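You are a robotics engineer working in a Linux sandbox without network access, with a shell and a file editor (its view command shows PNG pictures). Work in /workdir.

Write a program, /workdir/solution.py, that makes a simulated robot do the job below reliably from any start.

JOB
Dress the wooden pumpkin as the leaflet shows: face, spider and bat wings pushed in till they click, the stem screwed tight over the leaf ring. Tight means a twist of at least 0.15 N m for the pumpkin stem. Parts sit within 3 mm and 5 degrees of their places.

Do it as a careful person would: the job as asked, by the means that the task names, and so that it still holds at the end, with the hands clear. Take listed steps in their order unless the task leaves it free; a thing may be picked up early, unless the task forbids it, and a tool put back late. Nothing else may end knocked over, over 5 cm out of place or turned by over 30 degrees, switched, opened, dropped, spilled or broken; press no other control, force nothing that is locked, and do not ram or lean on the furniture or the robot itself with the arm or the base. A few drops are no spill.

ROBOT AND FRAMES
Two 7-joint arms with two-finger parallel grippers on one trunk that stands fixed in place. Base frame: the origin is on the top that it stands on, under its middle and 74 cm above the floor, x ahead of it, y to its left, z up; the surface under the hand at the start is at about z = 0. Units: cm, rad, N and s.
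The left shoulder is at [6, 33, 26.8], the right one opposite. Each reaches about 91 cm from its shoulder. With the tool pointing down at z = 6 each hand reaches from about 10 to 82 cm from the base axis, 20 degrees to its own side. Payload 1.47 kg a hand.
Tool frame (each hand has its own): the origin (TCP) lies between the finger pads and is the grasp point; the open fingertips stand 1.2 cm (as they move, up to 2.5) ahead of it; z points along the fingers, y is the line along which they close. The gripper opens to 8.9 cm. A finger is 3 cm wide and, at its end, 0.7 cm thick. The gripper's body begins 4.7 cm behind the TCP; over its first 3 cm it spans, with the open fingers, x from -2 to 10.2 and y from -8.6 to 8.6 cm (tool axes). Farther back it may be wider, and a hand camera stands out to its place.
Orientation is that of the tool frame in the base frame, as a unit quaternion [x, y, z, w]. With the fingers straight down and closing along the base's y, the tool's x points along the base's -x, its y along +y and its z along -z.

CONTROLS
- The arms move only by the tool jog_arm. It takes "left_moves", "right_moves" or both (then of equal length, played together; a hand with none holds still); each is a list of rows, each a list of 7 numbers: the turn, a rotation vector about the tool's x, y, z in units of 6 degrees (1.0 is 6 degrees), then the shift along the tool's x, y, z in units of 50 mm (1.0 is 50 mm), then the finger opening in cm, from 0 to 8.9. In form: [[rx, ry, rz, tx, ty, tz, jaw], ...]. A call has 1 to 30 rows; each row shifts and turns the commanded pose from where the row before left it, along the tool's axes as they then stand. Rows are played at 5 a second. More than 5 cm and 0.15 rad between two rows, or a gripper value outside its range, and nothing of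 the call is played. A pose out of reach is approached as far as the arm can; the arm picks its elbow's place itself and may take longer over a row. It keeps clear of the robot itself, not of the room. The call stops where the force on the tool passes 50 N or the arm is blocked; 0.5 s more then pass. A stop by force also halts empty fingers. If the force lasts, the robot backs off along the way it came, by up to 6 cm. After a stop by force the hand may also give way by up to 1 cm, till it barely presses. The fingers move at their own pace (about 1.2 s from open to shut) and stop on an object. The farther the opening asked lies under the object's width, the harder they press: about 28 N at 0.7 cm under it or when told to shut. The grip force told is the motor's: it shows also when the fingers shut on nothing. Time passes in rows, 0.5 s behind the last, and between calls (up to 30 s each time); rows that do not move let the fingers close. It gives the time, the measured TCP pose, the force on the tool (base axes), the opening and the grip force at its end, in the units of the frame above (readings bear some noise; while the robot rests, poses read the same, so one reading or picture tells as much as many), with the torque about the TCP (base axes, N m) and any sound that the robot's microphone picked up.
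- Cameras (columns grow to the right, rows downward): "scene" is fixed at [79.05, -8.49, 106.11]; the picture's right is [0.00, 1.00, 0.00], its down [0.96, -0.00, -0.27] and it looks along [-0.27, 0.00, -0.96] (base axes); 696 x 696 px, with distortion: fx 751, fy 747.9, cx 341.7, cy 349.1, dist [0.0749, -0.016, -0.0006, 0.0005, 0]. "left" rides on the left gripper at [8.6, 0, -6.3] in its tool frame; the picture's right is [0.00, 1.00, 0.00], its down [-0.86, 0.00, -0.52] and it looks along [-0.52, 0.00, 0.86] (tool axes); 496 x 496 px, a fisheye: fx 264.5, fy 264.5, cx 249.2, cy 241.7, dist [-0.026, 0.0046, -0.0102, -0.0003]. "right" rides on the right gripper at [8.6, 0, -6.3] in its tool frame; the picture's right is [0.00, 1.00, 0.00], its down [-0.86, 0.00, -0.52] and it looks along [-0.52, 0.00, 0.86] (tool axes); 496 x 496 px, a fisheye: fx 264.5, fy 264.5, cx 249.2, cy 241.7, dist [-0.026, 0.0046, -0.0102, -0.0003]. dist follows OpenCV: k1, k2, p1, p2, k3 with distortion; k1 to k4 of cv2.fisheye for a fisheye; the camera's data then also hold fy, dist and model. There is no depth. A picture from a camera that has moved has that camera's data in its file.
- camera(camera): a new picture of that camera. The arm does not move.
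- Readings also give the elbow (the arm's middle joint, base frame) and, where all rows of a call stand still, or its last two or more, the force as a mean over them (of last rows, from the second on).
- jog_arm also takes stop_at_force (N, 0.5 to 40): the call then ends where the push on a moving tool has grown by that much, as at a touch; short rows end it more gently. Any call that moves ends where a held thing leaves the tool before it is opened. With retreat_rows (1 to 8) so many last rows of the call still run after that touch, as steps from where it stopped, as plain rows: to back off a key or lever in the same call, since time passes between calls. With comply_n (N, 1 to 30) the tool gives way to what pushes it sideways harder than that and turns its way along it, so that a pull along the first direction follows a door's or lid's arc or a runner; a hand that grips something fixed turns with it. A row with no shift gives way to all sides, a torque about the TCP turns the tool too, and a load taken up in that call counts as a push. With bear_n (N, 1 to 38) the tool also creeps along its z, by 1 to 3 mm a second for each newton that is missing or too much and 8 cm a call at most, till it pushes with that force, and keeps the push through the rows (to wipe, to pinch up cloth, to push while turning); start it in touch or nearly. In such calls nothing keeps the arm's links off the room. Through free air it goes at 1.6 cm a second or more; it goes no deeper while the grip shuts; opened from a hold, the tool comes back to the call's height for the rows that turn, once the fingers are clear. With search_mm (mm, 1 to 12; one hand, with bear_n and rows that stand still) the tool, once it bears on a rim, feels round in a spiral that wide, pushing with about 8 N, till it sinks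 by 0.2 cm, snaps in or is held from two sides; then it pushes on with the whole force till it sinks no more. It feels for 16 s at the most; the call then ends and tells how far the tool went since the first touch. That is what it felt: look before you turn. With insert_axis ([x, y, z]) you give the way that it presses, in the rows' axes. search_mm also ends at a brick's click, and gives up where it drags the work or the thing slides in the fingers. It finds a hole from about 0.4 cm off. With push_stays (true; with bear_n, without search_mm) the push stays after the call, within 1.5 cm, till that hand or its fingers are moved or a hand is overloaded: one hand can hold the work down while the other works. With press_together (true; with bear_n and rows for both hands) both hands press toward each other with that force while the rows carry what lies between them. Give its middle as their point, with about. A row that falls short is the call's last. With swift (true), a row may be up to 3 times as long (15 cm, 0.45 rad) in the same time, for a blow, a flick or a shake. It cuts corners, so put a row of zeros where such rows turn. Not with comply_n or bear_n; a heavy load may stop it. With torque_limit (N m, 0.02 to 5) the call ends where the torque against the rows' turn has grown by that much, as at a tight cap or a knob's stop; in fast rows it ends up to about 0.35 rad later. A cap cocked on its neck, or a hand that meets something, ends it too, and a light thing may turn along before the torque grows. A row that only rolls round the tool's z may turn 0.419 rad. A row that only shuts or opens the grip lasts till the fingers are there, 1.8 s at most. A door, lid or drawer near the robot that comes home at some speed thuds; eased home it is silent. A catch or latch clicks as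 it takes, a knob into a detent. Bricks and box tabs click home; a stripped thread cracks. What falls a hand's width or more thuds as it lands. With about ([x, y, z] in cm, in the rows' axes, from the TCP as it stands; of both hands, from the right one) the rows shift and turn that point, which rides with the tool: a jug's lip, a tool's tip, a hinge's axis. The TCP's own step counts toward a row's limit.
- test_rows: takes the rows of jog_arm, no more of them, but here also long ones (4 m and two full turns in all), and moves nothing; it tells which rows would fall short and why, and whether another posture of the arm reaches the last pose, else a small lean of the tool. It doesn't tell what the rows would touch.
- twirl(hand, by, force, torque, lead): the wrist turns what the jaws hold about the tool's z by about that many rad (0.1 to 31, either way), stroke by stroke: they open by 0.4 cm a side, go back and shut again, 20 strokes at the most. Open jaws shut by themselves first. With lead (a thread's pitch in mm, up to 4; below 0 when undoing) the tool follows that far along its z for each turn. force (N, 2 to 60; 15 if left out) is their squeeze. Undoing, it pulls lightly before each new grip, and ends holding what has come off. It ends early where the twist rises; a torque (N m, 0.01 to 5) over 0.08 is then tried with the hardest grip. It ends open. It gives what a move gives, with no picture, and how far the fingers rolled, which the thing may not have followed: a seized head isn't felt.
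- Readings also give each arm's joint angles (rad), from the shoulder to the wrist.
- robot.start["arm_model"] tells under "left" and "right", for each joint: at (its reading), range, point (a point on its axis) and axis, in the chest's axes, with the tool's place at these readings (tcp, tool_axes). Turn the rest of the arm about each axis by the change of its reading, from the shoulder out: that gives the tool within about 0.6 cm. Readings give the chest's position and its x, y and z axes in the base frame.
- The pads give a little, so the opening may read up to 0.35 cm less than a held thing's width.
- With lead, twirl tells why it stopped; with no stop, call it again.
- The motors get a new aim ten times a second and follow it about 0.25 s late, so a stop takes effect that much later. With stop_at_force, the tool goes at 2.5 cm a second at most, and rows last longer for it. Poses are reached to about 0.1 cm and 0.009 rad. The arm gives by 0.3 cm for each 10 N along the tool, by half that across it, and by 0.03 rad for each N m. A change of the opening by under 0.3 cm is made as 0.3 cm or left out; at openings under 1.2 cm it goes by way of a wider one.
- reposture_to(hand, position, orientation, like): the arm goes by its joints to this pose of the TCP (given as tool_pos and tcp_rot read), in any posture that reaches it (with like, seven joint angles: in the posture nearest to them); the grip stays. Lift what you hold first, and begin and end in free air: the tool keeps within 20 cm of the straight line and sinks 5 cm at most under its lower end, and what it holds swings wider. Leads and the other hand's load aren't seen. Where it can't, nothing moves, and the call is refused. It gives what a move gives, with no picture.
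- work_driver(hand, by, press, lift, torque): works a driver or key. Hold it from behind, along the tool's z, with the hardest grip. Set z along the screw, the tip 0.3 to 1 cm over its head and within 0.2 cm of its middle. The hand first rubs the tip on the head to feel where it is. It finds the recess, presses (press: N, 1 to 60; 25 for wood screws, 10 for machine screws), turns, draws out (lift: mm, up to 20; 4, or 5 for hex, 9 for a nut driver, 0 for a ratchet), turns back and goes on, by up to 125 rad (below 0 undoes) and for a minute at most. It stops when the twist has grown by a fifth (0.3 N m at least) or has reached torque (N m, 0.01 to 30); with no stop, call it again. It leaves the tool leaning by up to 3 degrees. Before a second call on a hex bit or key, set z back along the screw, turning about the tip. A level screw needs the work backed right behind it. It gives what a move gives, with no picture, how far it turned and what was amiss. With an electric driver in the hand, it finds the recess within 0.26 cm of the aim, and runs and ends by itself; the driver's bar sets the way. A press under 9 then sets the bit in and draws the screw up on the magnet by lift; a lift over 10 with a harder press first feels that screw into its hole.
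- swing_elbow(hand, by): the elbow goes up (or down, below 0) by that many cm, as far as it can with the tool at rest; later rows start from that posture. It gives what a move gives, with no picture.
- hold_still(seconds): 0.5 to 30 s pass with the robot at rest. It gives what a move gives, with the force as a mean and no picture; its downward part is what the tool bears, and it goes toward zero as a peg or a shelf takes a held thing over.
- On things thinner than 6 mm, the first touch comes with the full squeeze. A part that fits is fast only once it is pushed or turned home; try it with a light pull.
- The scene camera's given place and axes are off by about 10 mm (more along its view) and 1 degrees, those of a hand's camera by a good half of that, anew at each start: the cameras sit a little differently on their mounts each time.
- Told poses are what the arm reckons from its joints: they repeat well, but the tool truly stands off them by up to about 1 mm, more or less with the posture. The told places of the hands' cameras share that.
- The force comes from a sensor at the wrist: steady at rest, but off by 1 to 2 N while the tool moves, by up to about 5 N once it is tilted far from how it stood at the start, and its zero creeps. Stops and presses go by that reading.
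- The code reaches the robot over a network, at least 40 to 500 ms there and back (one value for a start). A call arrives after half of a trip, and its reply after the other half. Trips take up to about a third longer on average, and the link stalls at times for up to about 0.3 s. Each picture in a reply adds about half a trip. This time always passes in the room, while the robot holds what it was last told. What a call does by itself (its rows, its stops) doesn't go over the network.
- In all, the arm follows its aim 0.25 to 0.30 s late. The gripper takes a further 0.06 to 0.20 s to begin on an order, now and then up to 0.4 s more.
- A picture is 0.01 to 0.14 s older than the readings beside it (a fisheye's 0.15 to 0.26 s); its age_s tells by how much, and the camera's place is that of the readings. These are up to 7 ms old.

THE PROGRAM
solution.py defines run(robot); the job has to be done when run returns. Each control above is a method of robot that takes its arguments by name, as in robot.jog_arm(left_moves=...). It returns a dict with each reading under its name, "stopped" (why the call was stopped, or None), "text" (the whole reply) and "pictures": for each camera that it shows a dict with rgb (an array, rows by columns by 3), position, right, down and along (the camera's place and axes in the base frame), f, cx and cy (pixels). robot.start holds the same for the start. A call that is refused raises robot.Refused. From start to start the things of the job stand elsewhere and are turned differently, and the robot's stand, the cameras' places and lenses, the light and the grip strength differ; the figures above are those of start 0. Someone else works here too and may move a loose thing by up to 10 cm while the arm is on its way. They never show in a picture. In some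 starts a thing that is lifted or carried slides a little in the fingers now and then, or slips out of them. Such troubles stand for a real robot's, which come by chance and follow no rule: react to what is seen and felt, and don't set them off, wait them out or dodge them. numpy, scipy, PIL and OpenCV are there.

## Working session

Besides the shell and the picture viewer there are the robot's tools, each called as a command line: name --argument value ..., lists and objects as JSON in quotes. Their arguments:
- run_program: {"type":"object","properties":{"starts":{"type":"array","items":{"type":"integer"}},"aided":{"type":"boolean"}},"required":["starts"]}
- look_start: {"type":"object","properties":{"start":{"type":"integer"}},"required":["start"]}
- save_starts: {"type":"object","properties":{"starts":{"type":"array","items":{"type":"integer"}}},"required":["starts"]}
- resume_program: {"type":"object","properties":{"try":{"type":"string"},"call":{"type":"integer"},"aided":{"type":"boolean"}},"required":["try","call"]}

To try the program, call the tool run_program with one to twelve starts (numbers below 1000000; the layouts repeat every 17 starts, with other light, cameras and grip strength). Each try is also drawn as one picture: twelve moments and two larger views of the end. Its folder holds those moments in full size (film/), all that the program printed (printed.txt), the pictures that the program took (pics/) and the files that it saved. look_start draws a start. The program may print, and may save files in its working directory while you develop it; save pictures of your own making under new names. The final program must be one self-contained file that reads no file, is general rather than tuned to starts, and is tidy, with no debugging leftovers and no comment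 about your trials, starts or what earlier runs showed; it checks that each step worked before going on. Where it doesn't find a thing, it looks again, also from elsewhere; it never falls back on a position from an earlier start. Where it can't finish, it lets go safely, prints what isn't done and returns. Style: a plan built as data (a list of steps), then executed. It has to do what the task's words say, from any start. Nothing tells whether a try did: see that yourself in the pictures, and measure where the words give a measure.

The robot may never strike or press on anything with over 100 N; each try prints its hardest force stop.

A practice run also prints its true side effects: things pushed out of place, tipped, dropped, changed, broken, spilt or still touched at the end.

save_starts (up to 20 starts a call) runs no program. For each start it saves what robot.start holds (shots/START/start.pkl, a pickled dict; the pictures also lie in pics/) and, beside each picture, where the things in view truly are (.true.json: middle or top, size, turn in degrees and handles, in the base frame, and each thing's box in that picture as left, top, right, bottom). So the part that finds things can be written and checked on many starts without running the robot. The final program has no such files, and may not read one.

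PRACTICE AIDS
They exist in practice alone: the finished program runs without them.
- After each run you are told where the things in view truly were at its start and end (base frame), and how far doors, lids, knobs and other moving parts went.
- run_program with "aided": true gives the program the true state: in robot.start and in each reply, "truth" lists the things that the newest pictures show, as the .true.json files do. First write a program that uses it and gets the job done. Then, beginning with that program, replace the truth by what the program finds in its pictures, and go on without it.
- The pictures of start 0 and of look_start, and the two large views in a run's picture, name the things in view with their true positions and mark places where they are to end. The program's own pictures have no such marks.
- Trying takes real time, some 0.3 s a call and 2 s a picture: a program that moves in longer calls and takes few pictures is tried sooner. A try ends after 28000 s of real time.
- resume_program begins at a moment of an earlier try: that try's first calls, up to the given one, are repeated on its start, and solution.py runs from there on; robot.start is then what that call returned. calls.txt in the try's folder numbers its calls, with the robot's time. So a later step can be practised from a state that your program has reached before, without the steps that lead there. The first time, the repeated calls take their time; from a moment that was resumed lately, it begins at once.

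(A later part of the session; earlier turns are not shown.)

View /workdir/v/a.png

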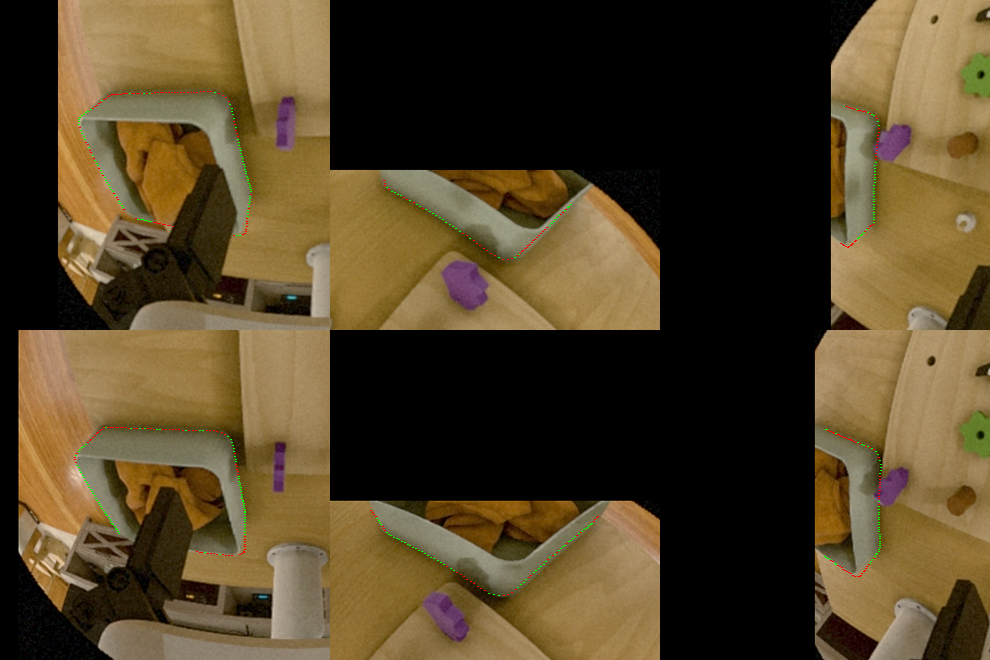

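```bash
cd /workdir/dev; ls; wc -l m*.py; cat b.sh; cat m00_head.py m10_geom.py m20_shapes.py
```

```text
a1.py
a10.py
a11.py
a12.py
a13.py
a14.py
a15.py
a16.py
a17.py
a18.py
a19.py
a2.py
a20.py
a21.py
a22.py
a23.py
a24.py
a25.py
a26.py
a27.py
a28.py
a29.py
a3.py
a4.py
a5.py
a6.py
a7.py
a8.py
a9.py
b.sh
base0.py
c13.pkl
cal0.py
col.npy
col2.pkl
devwrap.py
e1.py
e10.py
e11.py
e12.py
e13.py
e14.py
e2.py
e3.py
e4.py
e5.py
e6.py
e7.py
e8.py
e9.py
fake.py
furn.pkl
head0.py
id1.pkl
id2.pkl
k0.py
kin0.py
m00_head.py
m10_geom.py
m20_shapes.py
m25_toy.py
m30_view.py
m35_find.py
m40_arm.py
m50_rig.py
mont.py
mounts.pkl
o1.txt
o2.txt
old_m30.txt
sift.pkl
t0.py
t1.py
truth.py
view0.py
x9.py
   17 m00_head.py
  103 m10_geom.py
  121 m20_shapes.py
   89 m25_toy.py
  314 m30_view.py
  205 m35_find.py
  125 m40_arm.py
  248 m50_rig.py
   13 mont.py
 1235 total
#!/bin/bash
cd /workdir/dev; for f in m[0-9]*.py devwrap.py truth.py "$@"; do cat $f; echo; echo; done > ../solution.py
"""Dress the wooden peg pumpkin as its leaflet shows."""

import collections
import copy
import functools
import itertools
import time

import cv2
import numpy as np
from scipy import ndimage, signal
from scipy.optimize import linear_sum_assignment
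from scipy.sparse.csgraph import dijkstra
from scipy.spatial import ConvexHull, cKDTree
from scipy.spatial.distance import cdist
from scipy.spatial.transform import Rotation

# ---------------------------------------------------------------- geometry

HANDS = ("left", "right")
X, Y, Z = np.eye(3)


def other(hand):
    return HANDS[hand == "left"]


def side_of(hand):
    return 1.0 if hand == "left" else -1.0


def first(items):
    return items[0]


def unit(v):
    v = np.asarray(v, float)
    return v / np.maximum(np.linalg.norm(v, axis=-1, keepdims=True), 1e-12)


def wrap(angle):
    return (angle + np.pi) % (2 * np.pi) - np.pi


def heading(angle):
    return np.array([np.cos(angle), np.sin(angle), 0.0])


def turn(vector):
    return Rotation.from_rotvec(vector).as_matrix()


def turn_vector(R):
    return Rotation.from_matrix(R[..., :3, :3]).as_rotvec()


def pose(R=None, p=(0.0, 0.0, 0.0)):
    T = np.eye(4)
    if R is not None:
        T[:3, :3] = R
    T[:3, 3] = p
    return T


def shift(p):
    return pose(None, p)


def spin(vector):
    return pose(turn(vector))


def inv(T):
    return pose(T[:3, :3].T, -T[:3, :3].T @ T[:3, 3])


def apply(T, points):
    return np.asarray(points, float) @ T[:3, :3].T + T[:3, 3]


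def carry(poses, points):
    """The points as placed by each of many poses."""
    poses = np.asarray(poses)
    return points @ np.swapaxes(poses[..., :3, :3], -1, -2) + poses[..., None, :3, 3]


def frame(z, x):
    """Axes with the given z, and x as near to the given one as can be."""
    z = unit(z)
    x = unit(np.asarray(x, float) - z * np.dot(x, z))
    return np.column_stack([x, np.cross(z, x), z])


def nudge(T, step):
    """The pose shifted by step[:3] and turned by step[3:], in its own axes."""
    return T @ pose(turn(step[3:]), step[:3])


def gap(A, B):
    """Distance and angle between two poses."""
    D = inv(A) @ B
    return np.linalg.norm(D[:3, 3]), np.linalg.norm(turn_vector(D))


def between(A, B, share):
    D = inv(A) @ B
    return A @ pose(turn(turn_vector(D) * share), D[:3, 3] * share)


def yaw_of(T):
    return np.arctan2(T[1, 0], T[0, 0])


def upright(x, y, yaw, z=0.0):
    return pose(turn(Z * yaw), (x, y, z))


def downward(p, yaw):
    """Tool pose with the fingers down and the camera toward the heading yaw."""
    return pose(frame(-Z, heading(yaw)), p)
# ---------------------------------------------------------------- shapes

AIR, DARK, WHITE, PEG, ORANGE, HOLE, PURPLE, GREEN, BROWN, WOOD, PAPER, TEAL, UNKNOWN = range(13)


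class Shape:
    """A solid made of convex pieces, each given as (material, points)."""

    def __init__(self, pieces, spacing=0.14):
        self.pieces = [(material, np.asarray(points, float)) for material, points in pieces]
        self.materials = np.array([material for material, _ in pieces])
        self.hulls = [ConvexHull(points) for _, points in self.pieces]
        planes = [np.unique(hull.equations.round(7), axis=0) for hull in self.hulls]
        self.planes = np.vstack(planes)
        self.starts = np.cumsum([0] + [len(p) for p in planes[:-1]])
        self.corners = np.vstack([hull.points[hull.vertices] for hull in self.hulls])
        self.middle = (self.corners.min(0) + self.corners.max(0)) / 2
        self.half = self.corners.max(0) - self.middle
        self.radius = np.linalg.norm(self.corners - self.middle, axis=1).max()
        self.spacing = spacing
        head = np.vstack([points for material, points in self.pieces if material != PEG])
        self.head = (head.min(0) + head.max(0)) / 2

    def edges(self):
        """Dots along all edges: place, direction, the two faces' normals, material, length."""
        rows = []
        for material, hull in zip(self.materials, self.hulls):
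            for face, k in np.argwhere(hull.neighbors > np.arange(len(hull.neighbors))[:, None]):
                n1, n2 = hull.equations[[face, hull.neighbors[face, k]], :3]
                if n1 @ n2 < 0.99999:
                    a, b = hull.points[np.delete(hull.simplices[face], k)]
                    length = np.linalg.norm(b - a)
                    count = max(1, round(length / self.spacing))
                    rest = [*unit(b - a), *n1, *n2, material, length / count]
                    rows += [[*(a + (b - a) * (i + 0.5) / count), *rest] for i in range(count)]
        rows = np.array(rows)
        return (*np.split(rows[:, :12], 4, axis=1), rows[:, 12].astype(int), rows[:, 13])

    def skin(self):
        """Points spread over the surface."""
        step, points = 2 * self.spacing, []
        for hull in self.hulls:
            for a, b, c in hull.points[hull.simplices]:
                n = int(max(np.linalg.norm([a - b, b - c, c - a], axis=1)) / step * 1.5) + 1
                i, j = np.triu_indices(n + 1)
                points.append(a + np.outer(i, b - a) / n + np.outer(n - j, c - a) / n)
        points = np.vstack([self.edges[0], *points])
        spread = np.unique(np.round(points / step), axis=0, return_index=True)[1]
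        return np.vstack([np.unique(self.corners, axis=0), points[spread]])

    def fences(self):
        """Each piece's faces, with more planes laid against its corners."""
        ways = unit(np.delete(box(*[(-1, 0, 1)] * 3), 13, axis=0))
        faces = np.split(self.planes, self.starts[1:])
        return np.vstack([np.r_[own, np.c_[ways, -(points @ ways.T).max(0)]]
                          for own, (_, points) in zip(faces, self.pieces)]).T.copy()

    def rests(self):
        """The directions that point down in the ways that the solid can lie on a table."""
        weights = [hull.volume for hull in self.hulls]
        arms = self.corners - np.average([points.mean(0) for _, points in self.pieces], 0, weights)
        faces = np.unique(ConvexHull(arms).equations.round(5), axis=0)
        rocked = unit(faces[:, None, :3] + 0.01 * np.r_[np.eye(3), -np.eye(3)])
        return faces[((rocked @ arms.T).max(2) > -faces[:, 3:] - 1e-4).all(1), :3]

    def distance(self, points):
        """A close lower bound of each point's distance from the solid; below zero inside it."""
        starts = self.starts + 26 * np.arange(len(self.starts))
        return np.maximum.reduceat(points @ self.fences[:3] + self.fences[3], starts, axis=-1).min(-1)

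    def cast(self, eye, rays):
        """How far each ray goes until it meets the solid, and the material that it meets."""
        depth, material = np.full(len(rays), np.inf), np.full(len(rays), AIR)
        near = np.linalg.norm(np.cross(self.middle - eye, rays), axis=1) < self.radius
        if near.any():
            slope = rays[near] @ self.planes[:, :3].T + 1e-12
            t = -(self.planes[:, :3] @ eye + self.planes[:, 3]) / slope
            enter = np.maximum.reduceat(np.where(slope < 0, t, 0.0), self.starts, axis=1)
            leave = np.minimum.reduceat(np.where(slope > 0, t, np.inf), self.starts, axis=1)
            enter[(enter >= leave) | (enter <= 0)] = np.inf
            depth[near] = enter.min(1)
            material[near] = np.where(np.isfinite(depth[near]), self.materials[enter.argmin(1)], AIR)
        return depth, material


def box(x, y, z):
    return np.array(list(itertools.product(x, y, z)), float)


def prism(outline, low, high):
    return np.array([(x, y, z) for x, y in outline for z in (low, high)], float)


def lathe(profile, sides=24, phase=0.0):
    angles = phase + np.arange(sides) * 2 * np.pi / sides
    return np.array([r * heading(a) + z * Z for r, z in profile for a in angles])


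def oblong(half_x, half_y, rounding=0.0):
    corner = [(half_x, half_y) + rounding * (heading(a)[:2] - 1) for a in np.linspace(0, np.pi / 2, 4)]
    return np.unique([point * (x, y) for point in corner for x in (-1, 1) for y in (-1, 1)], axis=0)


def disc(radius):
    return lathe([(radius, 0.0)], 20)[:, :2]


def room_round(solids, centres, radii=0.0, enough=3.0):
    """How far balls stay from the table and from (shape, pose) pairs."""
    radii = np.broadcast_to(radii, centres.shape[:-1])
    room = np.minimum(centres[..., 2] - radii, enough)
    for shape, T in solids:
        local = (centres - T[:3, 3]) @ T[:3, :3]
        near = (np.abs(local - shape.middle) - shape.half).max(-1) < radii + enough
        if near.any():
            room[near] = np.minimum(room[near], shape.distance(local[near]) - radii[near])
    return room
```

```bash
cd /workdir/dev; cat m25_toy.py m30_view.py
```

```text
# ---------------------------------------------------------------- the toy
# A part's frame lies under its head on the peg's axis: z points out of the pumpkin and y upward on it.

PEG_LENGTH, CROWN, STUD_TOP, RING_HEIGHT, STEM_HEIGHT, BOARD_TOP = 1.6, 12.2, 14.2, 0.9, 3.6, 2.2


def socket(azimuth, elevation, radius, height, aside=0.0):
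    """A hole's frame in the pumpkin's, whose face looks along -y."""
    azimuth, elevation = np.radians([azimuth, elevation])
    normal = heading(azimuth) * np.cos(elevation) + Z * np.sin(elevation)
    return pose(frame(normal, np.cross(Z, normal)), heading(azimuth) * radius + Z * height) @ shift(X * aside)


FACE = socket(-90, 32, 5.52, 7.58)
HOLES = {
    "nose": (FACE, oblong(0.545, 0.39)),
    "mouth": (FACE @ shift((0, -2.9, 0)), oblong(0.945, 0.39)),
    "left eye": (FACE @ shift((2.9, 2.3, 0)), disc(0.535)),
    "right eye": (FACE @ shift((-2.9, 2.3, 0)), disc(0.535)),
    "spider": (socket(42.3, 51.8, 5.84, 10.59), disc(0.535)),
    "left wing": (socket(0, 25, 7.85, 8.14, -0.4), oblong(0.45, 0.66)),
    "right wing": (socket(180, 25, 7.85, 8.14, 0.4), oblong(0.45, 0.66)),
}
SEATS = {**{name: seat for name, (seat, _) in HOLES.items()},
         "leaf ring": shift(CROWN * Z), "stem": shift((CROWN + RING_HEIGHT) * Z)}


def pumpkin_shape():
    body = lathe([(8.6 * np.cos(a), 6.1 + 6.8 * np.sin(a)) for a in np.linspace(-1.12, 1.12, 9)], 20)
    for seat in [shift(CROWN * Z)] + [seat for seat, _ in HOLES.values()]:
        body -= np.maximum((body - seat[:3, 3]) @ seat[:3, 2], 0)[:, None] * seat[:3, 2]
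    holes = [(HOLE, apply(seat, prism(rim, -0.005, 0.01))) for seat, rim in HOLES.values()]
    return Shape([(ORANGE, body), (PEG, prism(disc(0.495), CROWN - 0.1, STUD_TOP))] + holes)


def pegged(rim, *head):
    return Shape([(PEG, prism(rim, -PEG_LENGTH, 0.02)), *head], 0.1)


def mouth_shape():
    cuts = [[(2.77 * x, 0.45 + 0.68 * x * x), (2.77 * x, -1.18 + 1.27 * x * x)] for x in np.linspace(-1, 1, 7)]
    lips = [(DARK, prism(a + b, 0, 1.33)) for a, b in zip(cuts, cuts[1:])]
    teeth = [(WHITE, box((0.46 * s, 1.34 * s), (-0.24, 0.47), (1.3, 1.35))) for s in (-1, 1)]
    return pegged(oblong(0.88, 0.34), *lips, *teeth)


def spider_paint():
    """Rings of dots on the spider's back, and how bright its painted legs and eyes make each."""
    rings = [(1.28, 0.2), (1.28, 0.7), (1.26, 1.05), (1.19, 1.3), (1.06, 1.5), (0.93, 1.66), (0.75, 1.78)]
    dots = lathe(rings, 180).reshape(len(rings), 180, 3)
    around = np.arctan2(dots[..., 1], dots[..., 0])
    legs = (np.cos(10 * around) < -0.6) & (np.abs(np.cos(around)) > 0.3) & (dots[..., 2] > 0.45)
    eyes = np.min([np.linalg.norm(dots - (x, -0.87, 1.67), axis=2) for x in (-0.3, 0.3)], axis=0) < 0.23
    return dots, np.maximum(0.4 * legs, eyes)


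def wing_shape():
    rim = np.array([(1.05, 0), (1.78, 2.0), (2.72, 3.6), (2.17, 5.4), (0.35, 7.0), (-0.1, 5.8), (-1.4, 5.27),
                    (-0.98, 4.1), (-1.95, 3.0), (-1.12, 2.05), (-1.6, 0.93), (-1.07, 0)])
    plates = [(0, 1, 9, 10, 11), (1, 2, 3, 7, 8, 9), (2, 3, 5, 6, 7), (2, 3, 4, 5), (0, 1, 7, 9)]
    return pegged(oblong(0.4, 0.6), *[(PURPLE, np.roll(prism(rim[list(p)], -0.58, 0.58), 1, axis=1)) for p in plates])


def ring_shape():
    leaf = list(zip(np.linspace(-np.pi / 6, np.pi / 6, 7), (2.07, 2.35, 2.69, 2.89, 2.69, 2.35, 2.07)))
    leaves = [[(0, 0)] + [radius * heading(a + k * np.pi / 3)[:2] for a, radius in leaf] for k in range(6)]
    return Shape([(GREEN, prism(rim, 0, RING_HEIGHT)) for rim in leaves + [disc(2.0)]]
                 + [(UNKNOWN, prism(disc(0.55), -0.01, RING_HEIGHT + 0.01))])


PARTS = {**dict.fromkeys(("nose", "mouth", "eye", "spider"), (DARK, WHITE)),
         "wing": (PURPLE,), "ring": (GREEN,), "stem": (BROWN,)}
ROUND = ("eye", "spider", "ring", "stem")
PEGGED = ("nose", "mouth", "eye", "spider", "wing")
SHAPES = {
    "pumpkin": pumpkin_shape(),
    "nose": pegged(oblong(0.48, 0.33), (DARK, prism([(-1.14, -0.87), (1.14, -0.87), (-0.36, 0.87), (0.36, 0.87)], 0, 1.3))),
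    "mouth": mouth_shape(),
    "eye": pegged(disc(0.49), (WHITE, lathe([(1.35, 0), (1.35, 1.19), (1.21, 1.33)], 20)),
                  (DARK, prism(disc(0.73), 1.3, 1.34))),
    "spider": pegged(disc(0.49), (DARK, lathe([(1.28, 0), (1.28, 0.95), (1.19, 1.3), (0.95, 1.65), (0.4, 1.9)], 16))),
    "wing": wing_shape(),
    "ring": ring_shape(),
    "stem": Shape([(BROWN, prism(disc(1.28), 0, STEM_HEIGHT))]),
    "leaflet": Shape([(PAPER, np.vstack([prism(oblong(21, 9.65), 0, 0.3), box((-21, 21), (4.3, 9.65), (26.5,))]))], 0.5),
    "board": Shape([(WOOD, prism(oblong(10.03, 13.02, 1.2), 0, BOARD_TOP))], 0.4),
    "board top": Shape([(WOOD, prism(oblong(10.03, 13.02, 1.2), 2.05, 2.1))], 0.4),
    "bin": Shape([(TEAL, prism(oblong(11.3, 10.5, 1.2), 0, 7.5)), (UNKNOWN, prism(oblong(10.3, 9.5), 7, 7.6))], 0.5),
}
# ---------------------------------------------------------------- pictures

MOUNT = pose(frame([-0.5172, 0.0, 0.8559], Y), (8.6, 0.0, -6.3))


def ramp(value, zero, one):
    return np.clip((value - zero) / (one - zero), 0.0, 1.0)


def likeness(material, colour):
    """How well colours (scaled so that the table's green is 1) match a material, from 0 to 1."""
    red, green, blue = np.moveaxis(colour + 0.04, -1, 0)
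    warm, cold = np.log(red / green), np.log(blue / green)
    tan = (warm - cold) * np.minimum(green, 1.2)
    if material == DARK:
        black = ramp(red - blue, 0.42, 0.26) * ramp(green, 0.5, 0.35) * ramp(warm - cold, 2.15, 1.75)
        grey = ramp(tan, 0.34, 0.22) * ramp(green, 1.1, 0.7)
        return np.maximum(black, grey) * ramp(cold, 0.4, 0.2) * ramp(green - red, 0.12, 0.05)
    if material in (WHITE, PAPER):
        return ramp(tan, 0.66, 0.44) * ramp(green, 0.35, 0.55) * ramp(np.abs(warm - 0.12), 0.3, 0.2)
    if material in (PEG, WOOD):
        return ramp(cold - warm, -0.25, -0.5) * ramp(red - blue, 0.08, 0.2) * ramp(np.abs(warm - 0.28), 0.33, 0.2)
    if material == ORANGE:
        return ramp(warm, 0.38, 0.55) * ramp(cold, 0.0, -0.3) * ramp(red, 0.3, 0.5)
    if material == HOLE:
        return np.maximum(ramp(warm, 0.45, 0.25), ramp(red, 0.55, 0.35))
    if material == PURPLE:
        return ramp(cold, -0.1, 0.25) * ramp(warm, 0.1, 0.25)
    if material == GREEN:
        return ramp(warm, 0.1, -0.15) * ramp(cold, -0.2, -0.45)
    if material == TEAL:
        return ramp(tan, 0.6, 0.4) * ramp(np.abs(warm + 0.03), 0.22, 0.14) * ramp(green, 0.2, 0.3)
    if material == BROWN:
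        return ramp(warm - 0.25 * green, 0.22, 0.36) * ramp(cold, -0.2, -0.5) * ramp(red, 1.35, 1.1)
    return np.ones_like(red)


class View:
    """One picture of a hand's fisheye camera, with the lens and the place that it was taken from."""

    def __init__(self, picture, mount):
        self.rgb = np.asarray(picture["rgb"])
        self.focal = np.array([picture["f"], picture.get("fy", picture["f"])])
        self.centre = np.array([picture["cx"], picture["cy"]])
        self.dist = picture["dist"]
        self.tool = pose(frame(picture["along"], picture["right"]), picture["position"]) @ inv(MOUNT)
        self.place = self.tool @ mount
        self.covers = []
        self.slack = 0.03

    @property
    def eye(self):
        return self.place[:3, 3]

    def seen_from(self, T, slack):
        """The same picture, described in the frame T."""
        view = copy.copy(self)
        view.place, view.slack = inv(T) @ self.place, slack
        view.covers = [(shape, inv(T) @ place) for shape, place in self.covers]
        return view

    def bend(self, theta):
        t2, k = theta * theta, self.dist
        return theta * (1 + t2 * (k[0] + t2 * (k[1] + t2 * (k[2] + t2 * k[3]))))

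    def pixels(self, points):
        p = (points - self.eye) @ self.place[:3, :3]
        r = np.maximum(np.hypot(p[..., 0], p[..., 1]), 1e-9)
        theta = np.arctan2(r, p[..., 2])
        edge = np.minimum(theta, 1.3)
        return p[..., :2] * ((self.bend(edge) + theta - edge) / r)[..., None] * self.focal + self.centre

    def local_rays(self, pixels):
        flat = (pixels - self.centre) / self.focal
        r = np.maximum(np.linalg.norm(flat, axis=-1, keepdims=True), 1e-9)
        table = np.linspace(0, 1.3, 600)
        theta = np.interp(r, self.bend(table), table)
        return np.concatenate([flat / r * np.sin(theta), np.cos(theta)], -1)

    def frames(self, pixels, border=4):
        inside = ((pixels > border) & (pixels < np.array(self.rgb.shape[1::-1]) - 1 - border)).all(-1)
        return inside & (np.linalg.norm(pixels - self.centre, axis=-1) < self.focal[0] - border)

    def shows(self, points, covers=()):
        """Which points lie in the picture with nothing in front of them."""
        seen = self.frames(self.pixels(points))
        to = points[seen] - self.eye
        depth = first_hit([*self.covers, *covers], self.eye, unit(to))[0]
        seen[seen] = depth > np.linalg.norm(to, axis=1) - 0.3
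        return seen

    def colours(self):
        """The picture with the light's strength and cast taken out, going by the table's wood."""
        image = cv2.GaussianBlur(self.rgb.astype(np.float32), (0, 0), 0.6)
        pixels = self.pixels(box(np.arange(25, 70, 1.5), np.arange(-55, 55, 1.5), [0]))
        pixels = pixels[self.frames(pixels)].astype(int)
        dots = np.vstack([image[pixels[:, 1], pixels[:, 0]], image[::24, ::24].reshape(-1, 3)]) + 1
        warm, cold = np.log(dots[:, 0] / dots[:, 1]), np.log(dots[:, 2] / dots[:, 1])
        wooden = (np.abs(warm - 0.27) < 0.2) & (cold < -0.25) & (cold > -1.2) & (dots[:, 1] > 40)
        if wooden.sum() < 20:
            return image / 110
        cast = np.clip(np.median((warm + 0.35 * cold)[wooden]) - 0.085, -0.12, 0.12)
        tint = np.clip(0.6 * (np.median((cold - warm)[wooden]) + 1.5 * cast + 0.85), -0.18, 0.08)
        return image / (np.median(dots[wooden, 1]) * np.exp([cast, 0, tint - cast / 2])).astype(np.float32)

    def colour_at(self, pixels):
        flat = pixels.reshape(-1, pixels.shape[-2], 2).astype(np.float32)
        found = cv2.remap(self.colours, flat, None, cv2.INTER_LINEAR, borderMode=cv2.BORDER_REPLICATE)
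        return found.reshape(*pixels.shape[:-1], 3)


def first_hit(solids, eye, rays):
    """Depth and material of what each ray meets first among (shape, pose) pairs."""
    depth, material = np.full(len(rays), np.inf), np.full(len(rays), AIR)
    for shape, T in solids:
        d, m = shape.cast((eye - T[:3, 3]) @ T[:3, :3], rays @ T[:3, :3])
        material = np.where(d < depth, m, material)
        depth = np.minimum(d, depth)
    return depth, material


# ---------------------------------------------------------------- fitting outlines

Outline = collections.namedtuple("Outline", "points outward inner outer weight")
Fit = collections.namedtuple("Fit", "pose support length doubt")


def outline(shape, T, view, covers=(), skip=()):
    """The visible borders between materials of a placed shape, in the shape's own axes."""
    points, along, n1, n2, inner, length = shape.edges
    eye = apply(inv(T), view.eye)
    to = points - eye
    keep = ((to * n1).sum(1) * (to * n2).sum(1) < 0) & ~np.isin(inner, (UNKNOWN, *skip))
    keep[keep] = view.frames(view.pixels(apply(T, points[keep])), 8)
    points, inner, depth = points[keep], inner[keep], np.linalg.norm(to[keep], axis=1)
    rays = unit(to[keep])
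    across = np.cross(rays, along[keep])
    outward = unit(across) * np.sign((across * (n1 + n2)[keep]).sum(1, keepdims=True))
    weight = length[keep] * np.linalg.norm(across, axis=1) / depth * view.focal[0]
    probes = unit(np.vstack([rays + outward * k / view.focal[0] for k in (0.02, 2.0, -2.0)]))
    own_depth, own = (a.reshape(3, -1) for a in shape.cast(eye, probes))
    far_depth, far = (a.reshape(3, -1) for a in first_hit([*view.covers, *covers], view.eye, probes @ T[:3, :3].T))
    hidden = (own_depth[0] < depth - 0.05) | (far_depth < depth - 0.25).any(0)
    outer = np.where(own[:2] == AIR, far[:2], own[:2])
    keep = ~hidden & (own[2] == inner) & (outer[0] == outer[1]) & (outer[1] != inner) & (outer[1] != UNKNOWN)
    return Outline(points[keep], outward[keep], inner[keep], outer[1][keep], weight[keep])


def find_edges(line, T, view, reach):
    """Seek each border point across its border: normal, pixel found, how far off, and trust."""
    at = view.pixels(apply(T, line.points))
    normal = unit(view.pixels(apply(T, line.points + 0.01 * line.outward)) - at)
    steps = np.arange(-reach - 3, reach + 3.1, 0.5)
    colour = view.colour_at(at[:, None] + steps[:, None] * normal[:, None])
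    inside, outside = np.ones(colour.shape[:2]), np.ones(colour.shape[:2])
    for inner, outer in set(zip(line.inner, line.outer)):
        rows = (line.inner == inner) & (line.outer == outer)
        inside[rows] = likeness(inner, colour[rows])
        if outer not in (AIR, WOOD, PEG):
            outside[rows] = likeness(outer, colour[rows])
        elif inner not in (PEG, WOOD):
            outside[rows] = 1 - inside[rows]
    tone = np.sqrt(colour + 0.25)
    contrast = np.linalg.norm(tone[:, 8:-4] - tone[:, 4:-8], axis=2)
    slope = np.linalg.norm(colour[:, 7:-5] - colour[:, 5:-7], axis=2)
    before, after = (ndimage.uniform_filter1d(a, 3, axis=1) for a in (inside, outside))
    quality = contrast / (contrast + 0.1) * (0.15 + before[:, 2:-10] * after[:, 10:-2]) / 1.15
    peak = (slope[:, 1:-1] >= slope[:, :-2]) & (slope[:, 1:-1] > slope[:, 2:])
    offsets = steps[6:-6]
    best = 1 + (peak * quality[:, 1:-1] * np.exp(-0.7 * (offsets[1:-1] / reach) ** 2)).argmax(1)
    rows = np.arange(len(best))
    a, b, c = (slope[rows, best + k] for k in (-1, 0, 1))
    off = offsets[best] + 0.5 * np.clip((c - a) / np.maximum(2 * (2 * b - a - c), 1e-9), -0.5, 0.5)
    return normal, at + normal * off[:, None], off, ramp(quality[rows, best], 0.08, 0.4) * peak[rows, best - 1]


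def fit_outline(shape, guess, views, spread, axes=None, covers=(), skip=(), reaches=(8, 5, 3, 2), centre=None):
    """Move a shape until its borders lie on the pictures' edges.

    spread holds how far it may shift along and turn about the given axes (the base's by default).
    """
    anchor = pose(axes, apply(guess, shape.middle if centre is None else centre))
    rest = inv(anchor) @ guess
    scale = np.r_[spread, np.repeat([view.slack for view in views], 3)]
    x, T = np.zeros(len(scale)), guess
    information = np.eye(len(x))
    support = length = 0.0
    for reach in reaches:
        found = []
        for i, view in enumerate(views):
            placed = shift((x * scale)[6 + 3 * i:9 + 3 * i]) @ T
            line = outline(shape, placed, view, covers, skip)
            if len(line.points):
                found.append((i, line, *find_edges(line, placed, view, reach)))
        if not found:
            return Fit(guess, 0.0, 0.0, np.array(spread))

        def misses(x):
            step = x * scale
            moved = nudge(anchor, step[:6]) @ rest
            return np.concatenate([
                ((views[i].pixels(apply(moved, line.points) + step[6 + 3 * i:9 + 3 * i]) - pixel) * normal).sum(1)
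                for i, line, normal, pixel, _, _ in found])

        lengths = np.concatenate([f[1].weight for f in found])
        trust = np.concatenate([f[5] for f in found])
        start, miss = x, misses(x)
        J = np.column_stack([(misses(x + 1e-3 * e) - miss) / 1e-3 for e in np.eye(len(x))])
        for tolerance in np.geomspace(reach, max(0.7, reach / 4), 5):
            weight = lengths * trust / (1 + ((miss + J @ (x - start)) / tolerance) ** 2) ** 2
            information = J.T @ (J * weight[:, None]) + np.eye(len(x))
            x = start - np.linalg.solve(information, J.T @ (weight * miss) + start)
        T = nudge(anchor, (x * scale)[:6]) @ rest
        length = lengths.sum()
        support = (lengths * trust * np.exp(-0.5 * ((miss + J @ (x - start)) / 0.9) ** 2)).sum() / length
    return Fit(T, support, length, np.sqrt(np.diag(np.linalg.inv(information)))[:6] * scale[:6])


# ---------------------------------------------------------------- matching areas


class Patch:
    """Rays of one picture round a place, with what each material would gain by lying there."""

    def __init__(self, view, centre, radius, covers=(), count=26):
        distance = np.linalg.norm(centre - view.eye)
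        grid = np.linspace(-1, 1, count) * np.arcsin(min(radius / distance, 0.95))
        angles = box(grid, grid, [0])
        angles = angles[np.linalg.norm(angles, axis=1) <= grid[-1]]
        rays = turn(angles)[:, :, 2] @ frame(centre - view.eye, view.place[:3, 0]).T
        pixels = view.pixels(view.eye + rays)
        inside = view.frames(pixels)
        colour = view.colour_at(pixels)[inside]
        self.eye, self.rays = view.eye, rays[inside]
        self.cell = ((grid[1] - grid[0]) * distance) ** 2
        self.limit = first_hit([*view.covers, *covers], self.eye, self.rays)[0]
        self.gains = np.array([2 * likeness(material, colour) - 1 for material in range(UNKNOWN + 1)])
        self.gains[PEG] = (np.minimum(self.gains[PEG], -self.gains[DARK]) - 1) / 2
        self.gains[[PAPER, TEAL]] += 0.4
        self.gains[[AIR, UNKNOWN]] = 0

    def match(self, shape, T):
        """The area on which a placed shape's colours agree with the picture, less that on which they don't."""
        depth, material = first_hit([(shape, T)], self.eye, self.rays)
        return self.cell * self.gains[material, np.arange(len(depth))][depth < self.limit].sum()

    def area(self, shape, T):
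        depth, material = first_hit([(shape, T)], self.eye, self.rays)
        return self.cell * ((depth < self.limit) & (material != PEG) & (material != UNKNOWN)).sum()


def seek(shape, guess, patches, stride, swing, halvings=3):
    """Slide a shape over its level, and turn it, until it matches the patches best: the match and the pose."""
    def rated(T):
        return sum(patch.match(shape, T) for patch in patches), T

    best = rated(guess)
    for size in 0.5 ** np.arange(halvings):
        for _ in range(12):
            pivot = shift(apply(best[1], shape.middle))
            moves = np.r_[np.eye(3), -np.eye(3)] * (stride, stride, swing) * size
            tried = max((rated(pivot @ upright(*move) @ inv(pivot) @ best[1]) for move in moves if move.any()), key=first)
            if tried[0] <= best[0]:
                break
            best = tried
    return best


# ---------------------------------------------------------------- the cameras' true places


def landmarks(view):
    grey = cv2.GaussianBlur(cv2.cvtColor(view.rgb, cv2.COLOR_RGB2GRAY), (0, 0), 0.6)
    finder = cv2.SIFT_create(1500, contrastThreshold=0.015, enable_precise_upscale=True)
    points, marks = finder.detectAndCompute(cv2.createCLAHE(2.0, (4, 4)).apply(grey), None)
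    pixels = np.array([point.pt for point in points])
    keep = view.frames(pixels)
    return view.local_rays(pixels[keep]), unit(np.sqrt(marks[keep]))


def calibrate(views, fingers):
    """Where a camera sits on its hand, going by landmarks seen from several poses and then by the fingers."""
    pairs = []
    for (i, (a, these)), (j, (b, those)) in itertools.combinations(enumerate(map(landmarks, views)), 2):
        unlike = 1 - these @ those.T
        partner, (least, second) = unlike.argmin(1), np.sort(unlike, 1)[:, :2].T
        good = (unlike.argmin(0)[partner] == np.arange(len(a))) & (least < 0.6 * second)
        good &= np.linalg.norm(a - b[partner], axis=1) > 0.03
        pairs.append((i, j, a[good], b[partner][good]))
    scale = np.repeat([[0.5, 0.01]] + [[0.03, 0.001]] * len(views), 3, axis=1)

    def misses(x):
        mount, *slips = x.reshape(-1, 6) * scale
        places = [nudge(view.tool, slip) @ nudge(MOUNT, mount) for view, slip in zip(views, slips)]
        found = []
        for i, j, a, b in pairs:
            base = unit(places[j][:3, 3] - places[i][:3, 3])
            a, b = a @ places[i][:3, :3].T, b @ places[j][:3, :3].T
            found.append((np.cross(base, a) * b).sum(1) / np.sqrt(2.001 - (a @ base) ** 2 - (b @ base) ** 2))
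        return np.concatenate(found) / 0.0015

    x = np.zeros(scale.size)
    for tolerance in (30, 15, 8, 4, 2, 2, 2):
        miss = misses(x)
        J = np.column_stack([(misses(x + 1e-4 * e) - miss) / 1e-4 for e in np.eye(len(x))])
        weight = 1 / (1 + (miss / tolerance) ** 2) ** 2
        x -= np.linalg.solve(J.T @ (J * weight[:, None]) + np.eye(len(x)), J.T @ (weight * miss) + x)
    mount = nudge(MOUNT, x[:6] * scale[0])
    own = [copy.copy(view) for view in views]
    for view in own:
        view.place, view.covers, view.slack = mount, [], 0.003
    fit = fit_outline(fingers, np.eye(4), own, (0.15, 0.1, 0.25, 0.001, 0.001, 0.001), reaches=(14, 8, 5, 3, 2))
    return inv(fit.pose) @ mount, fit.support
```

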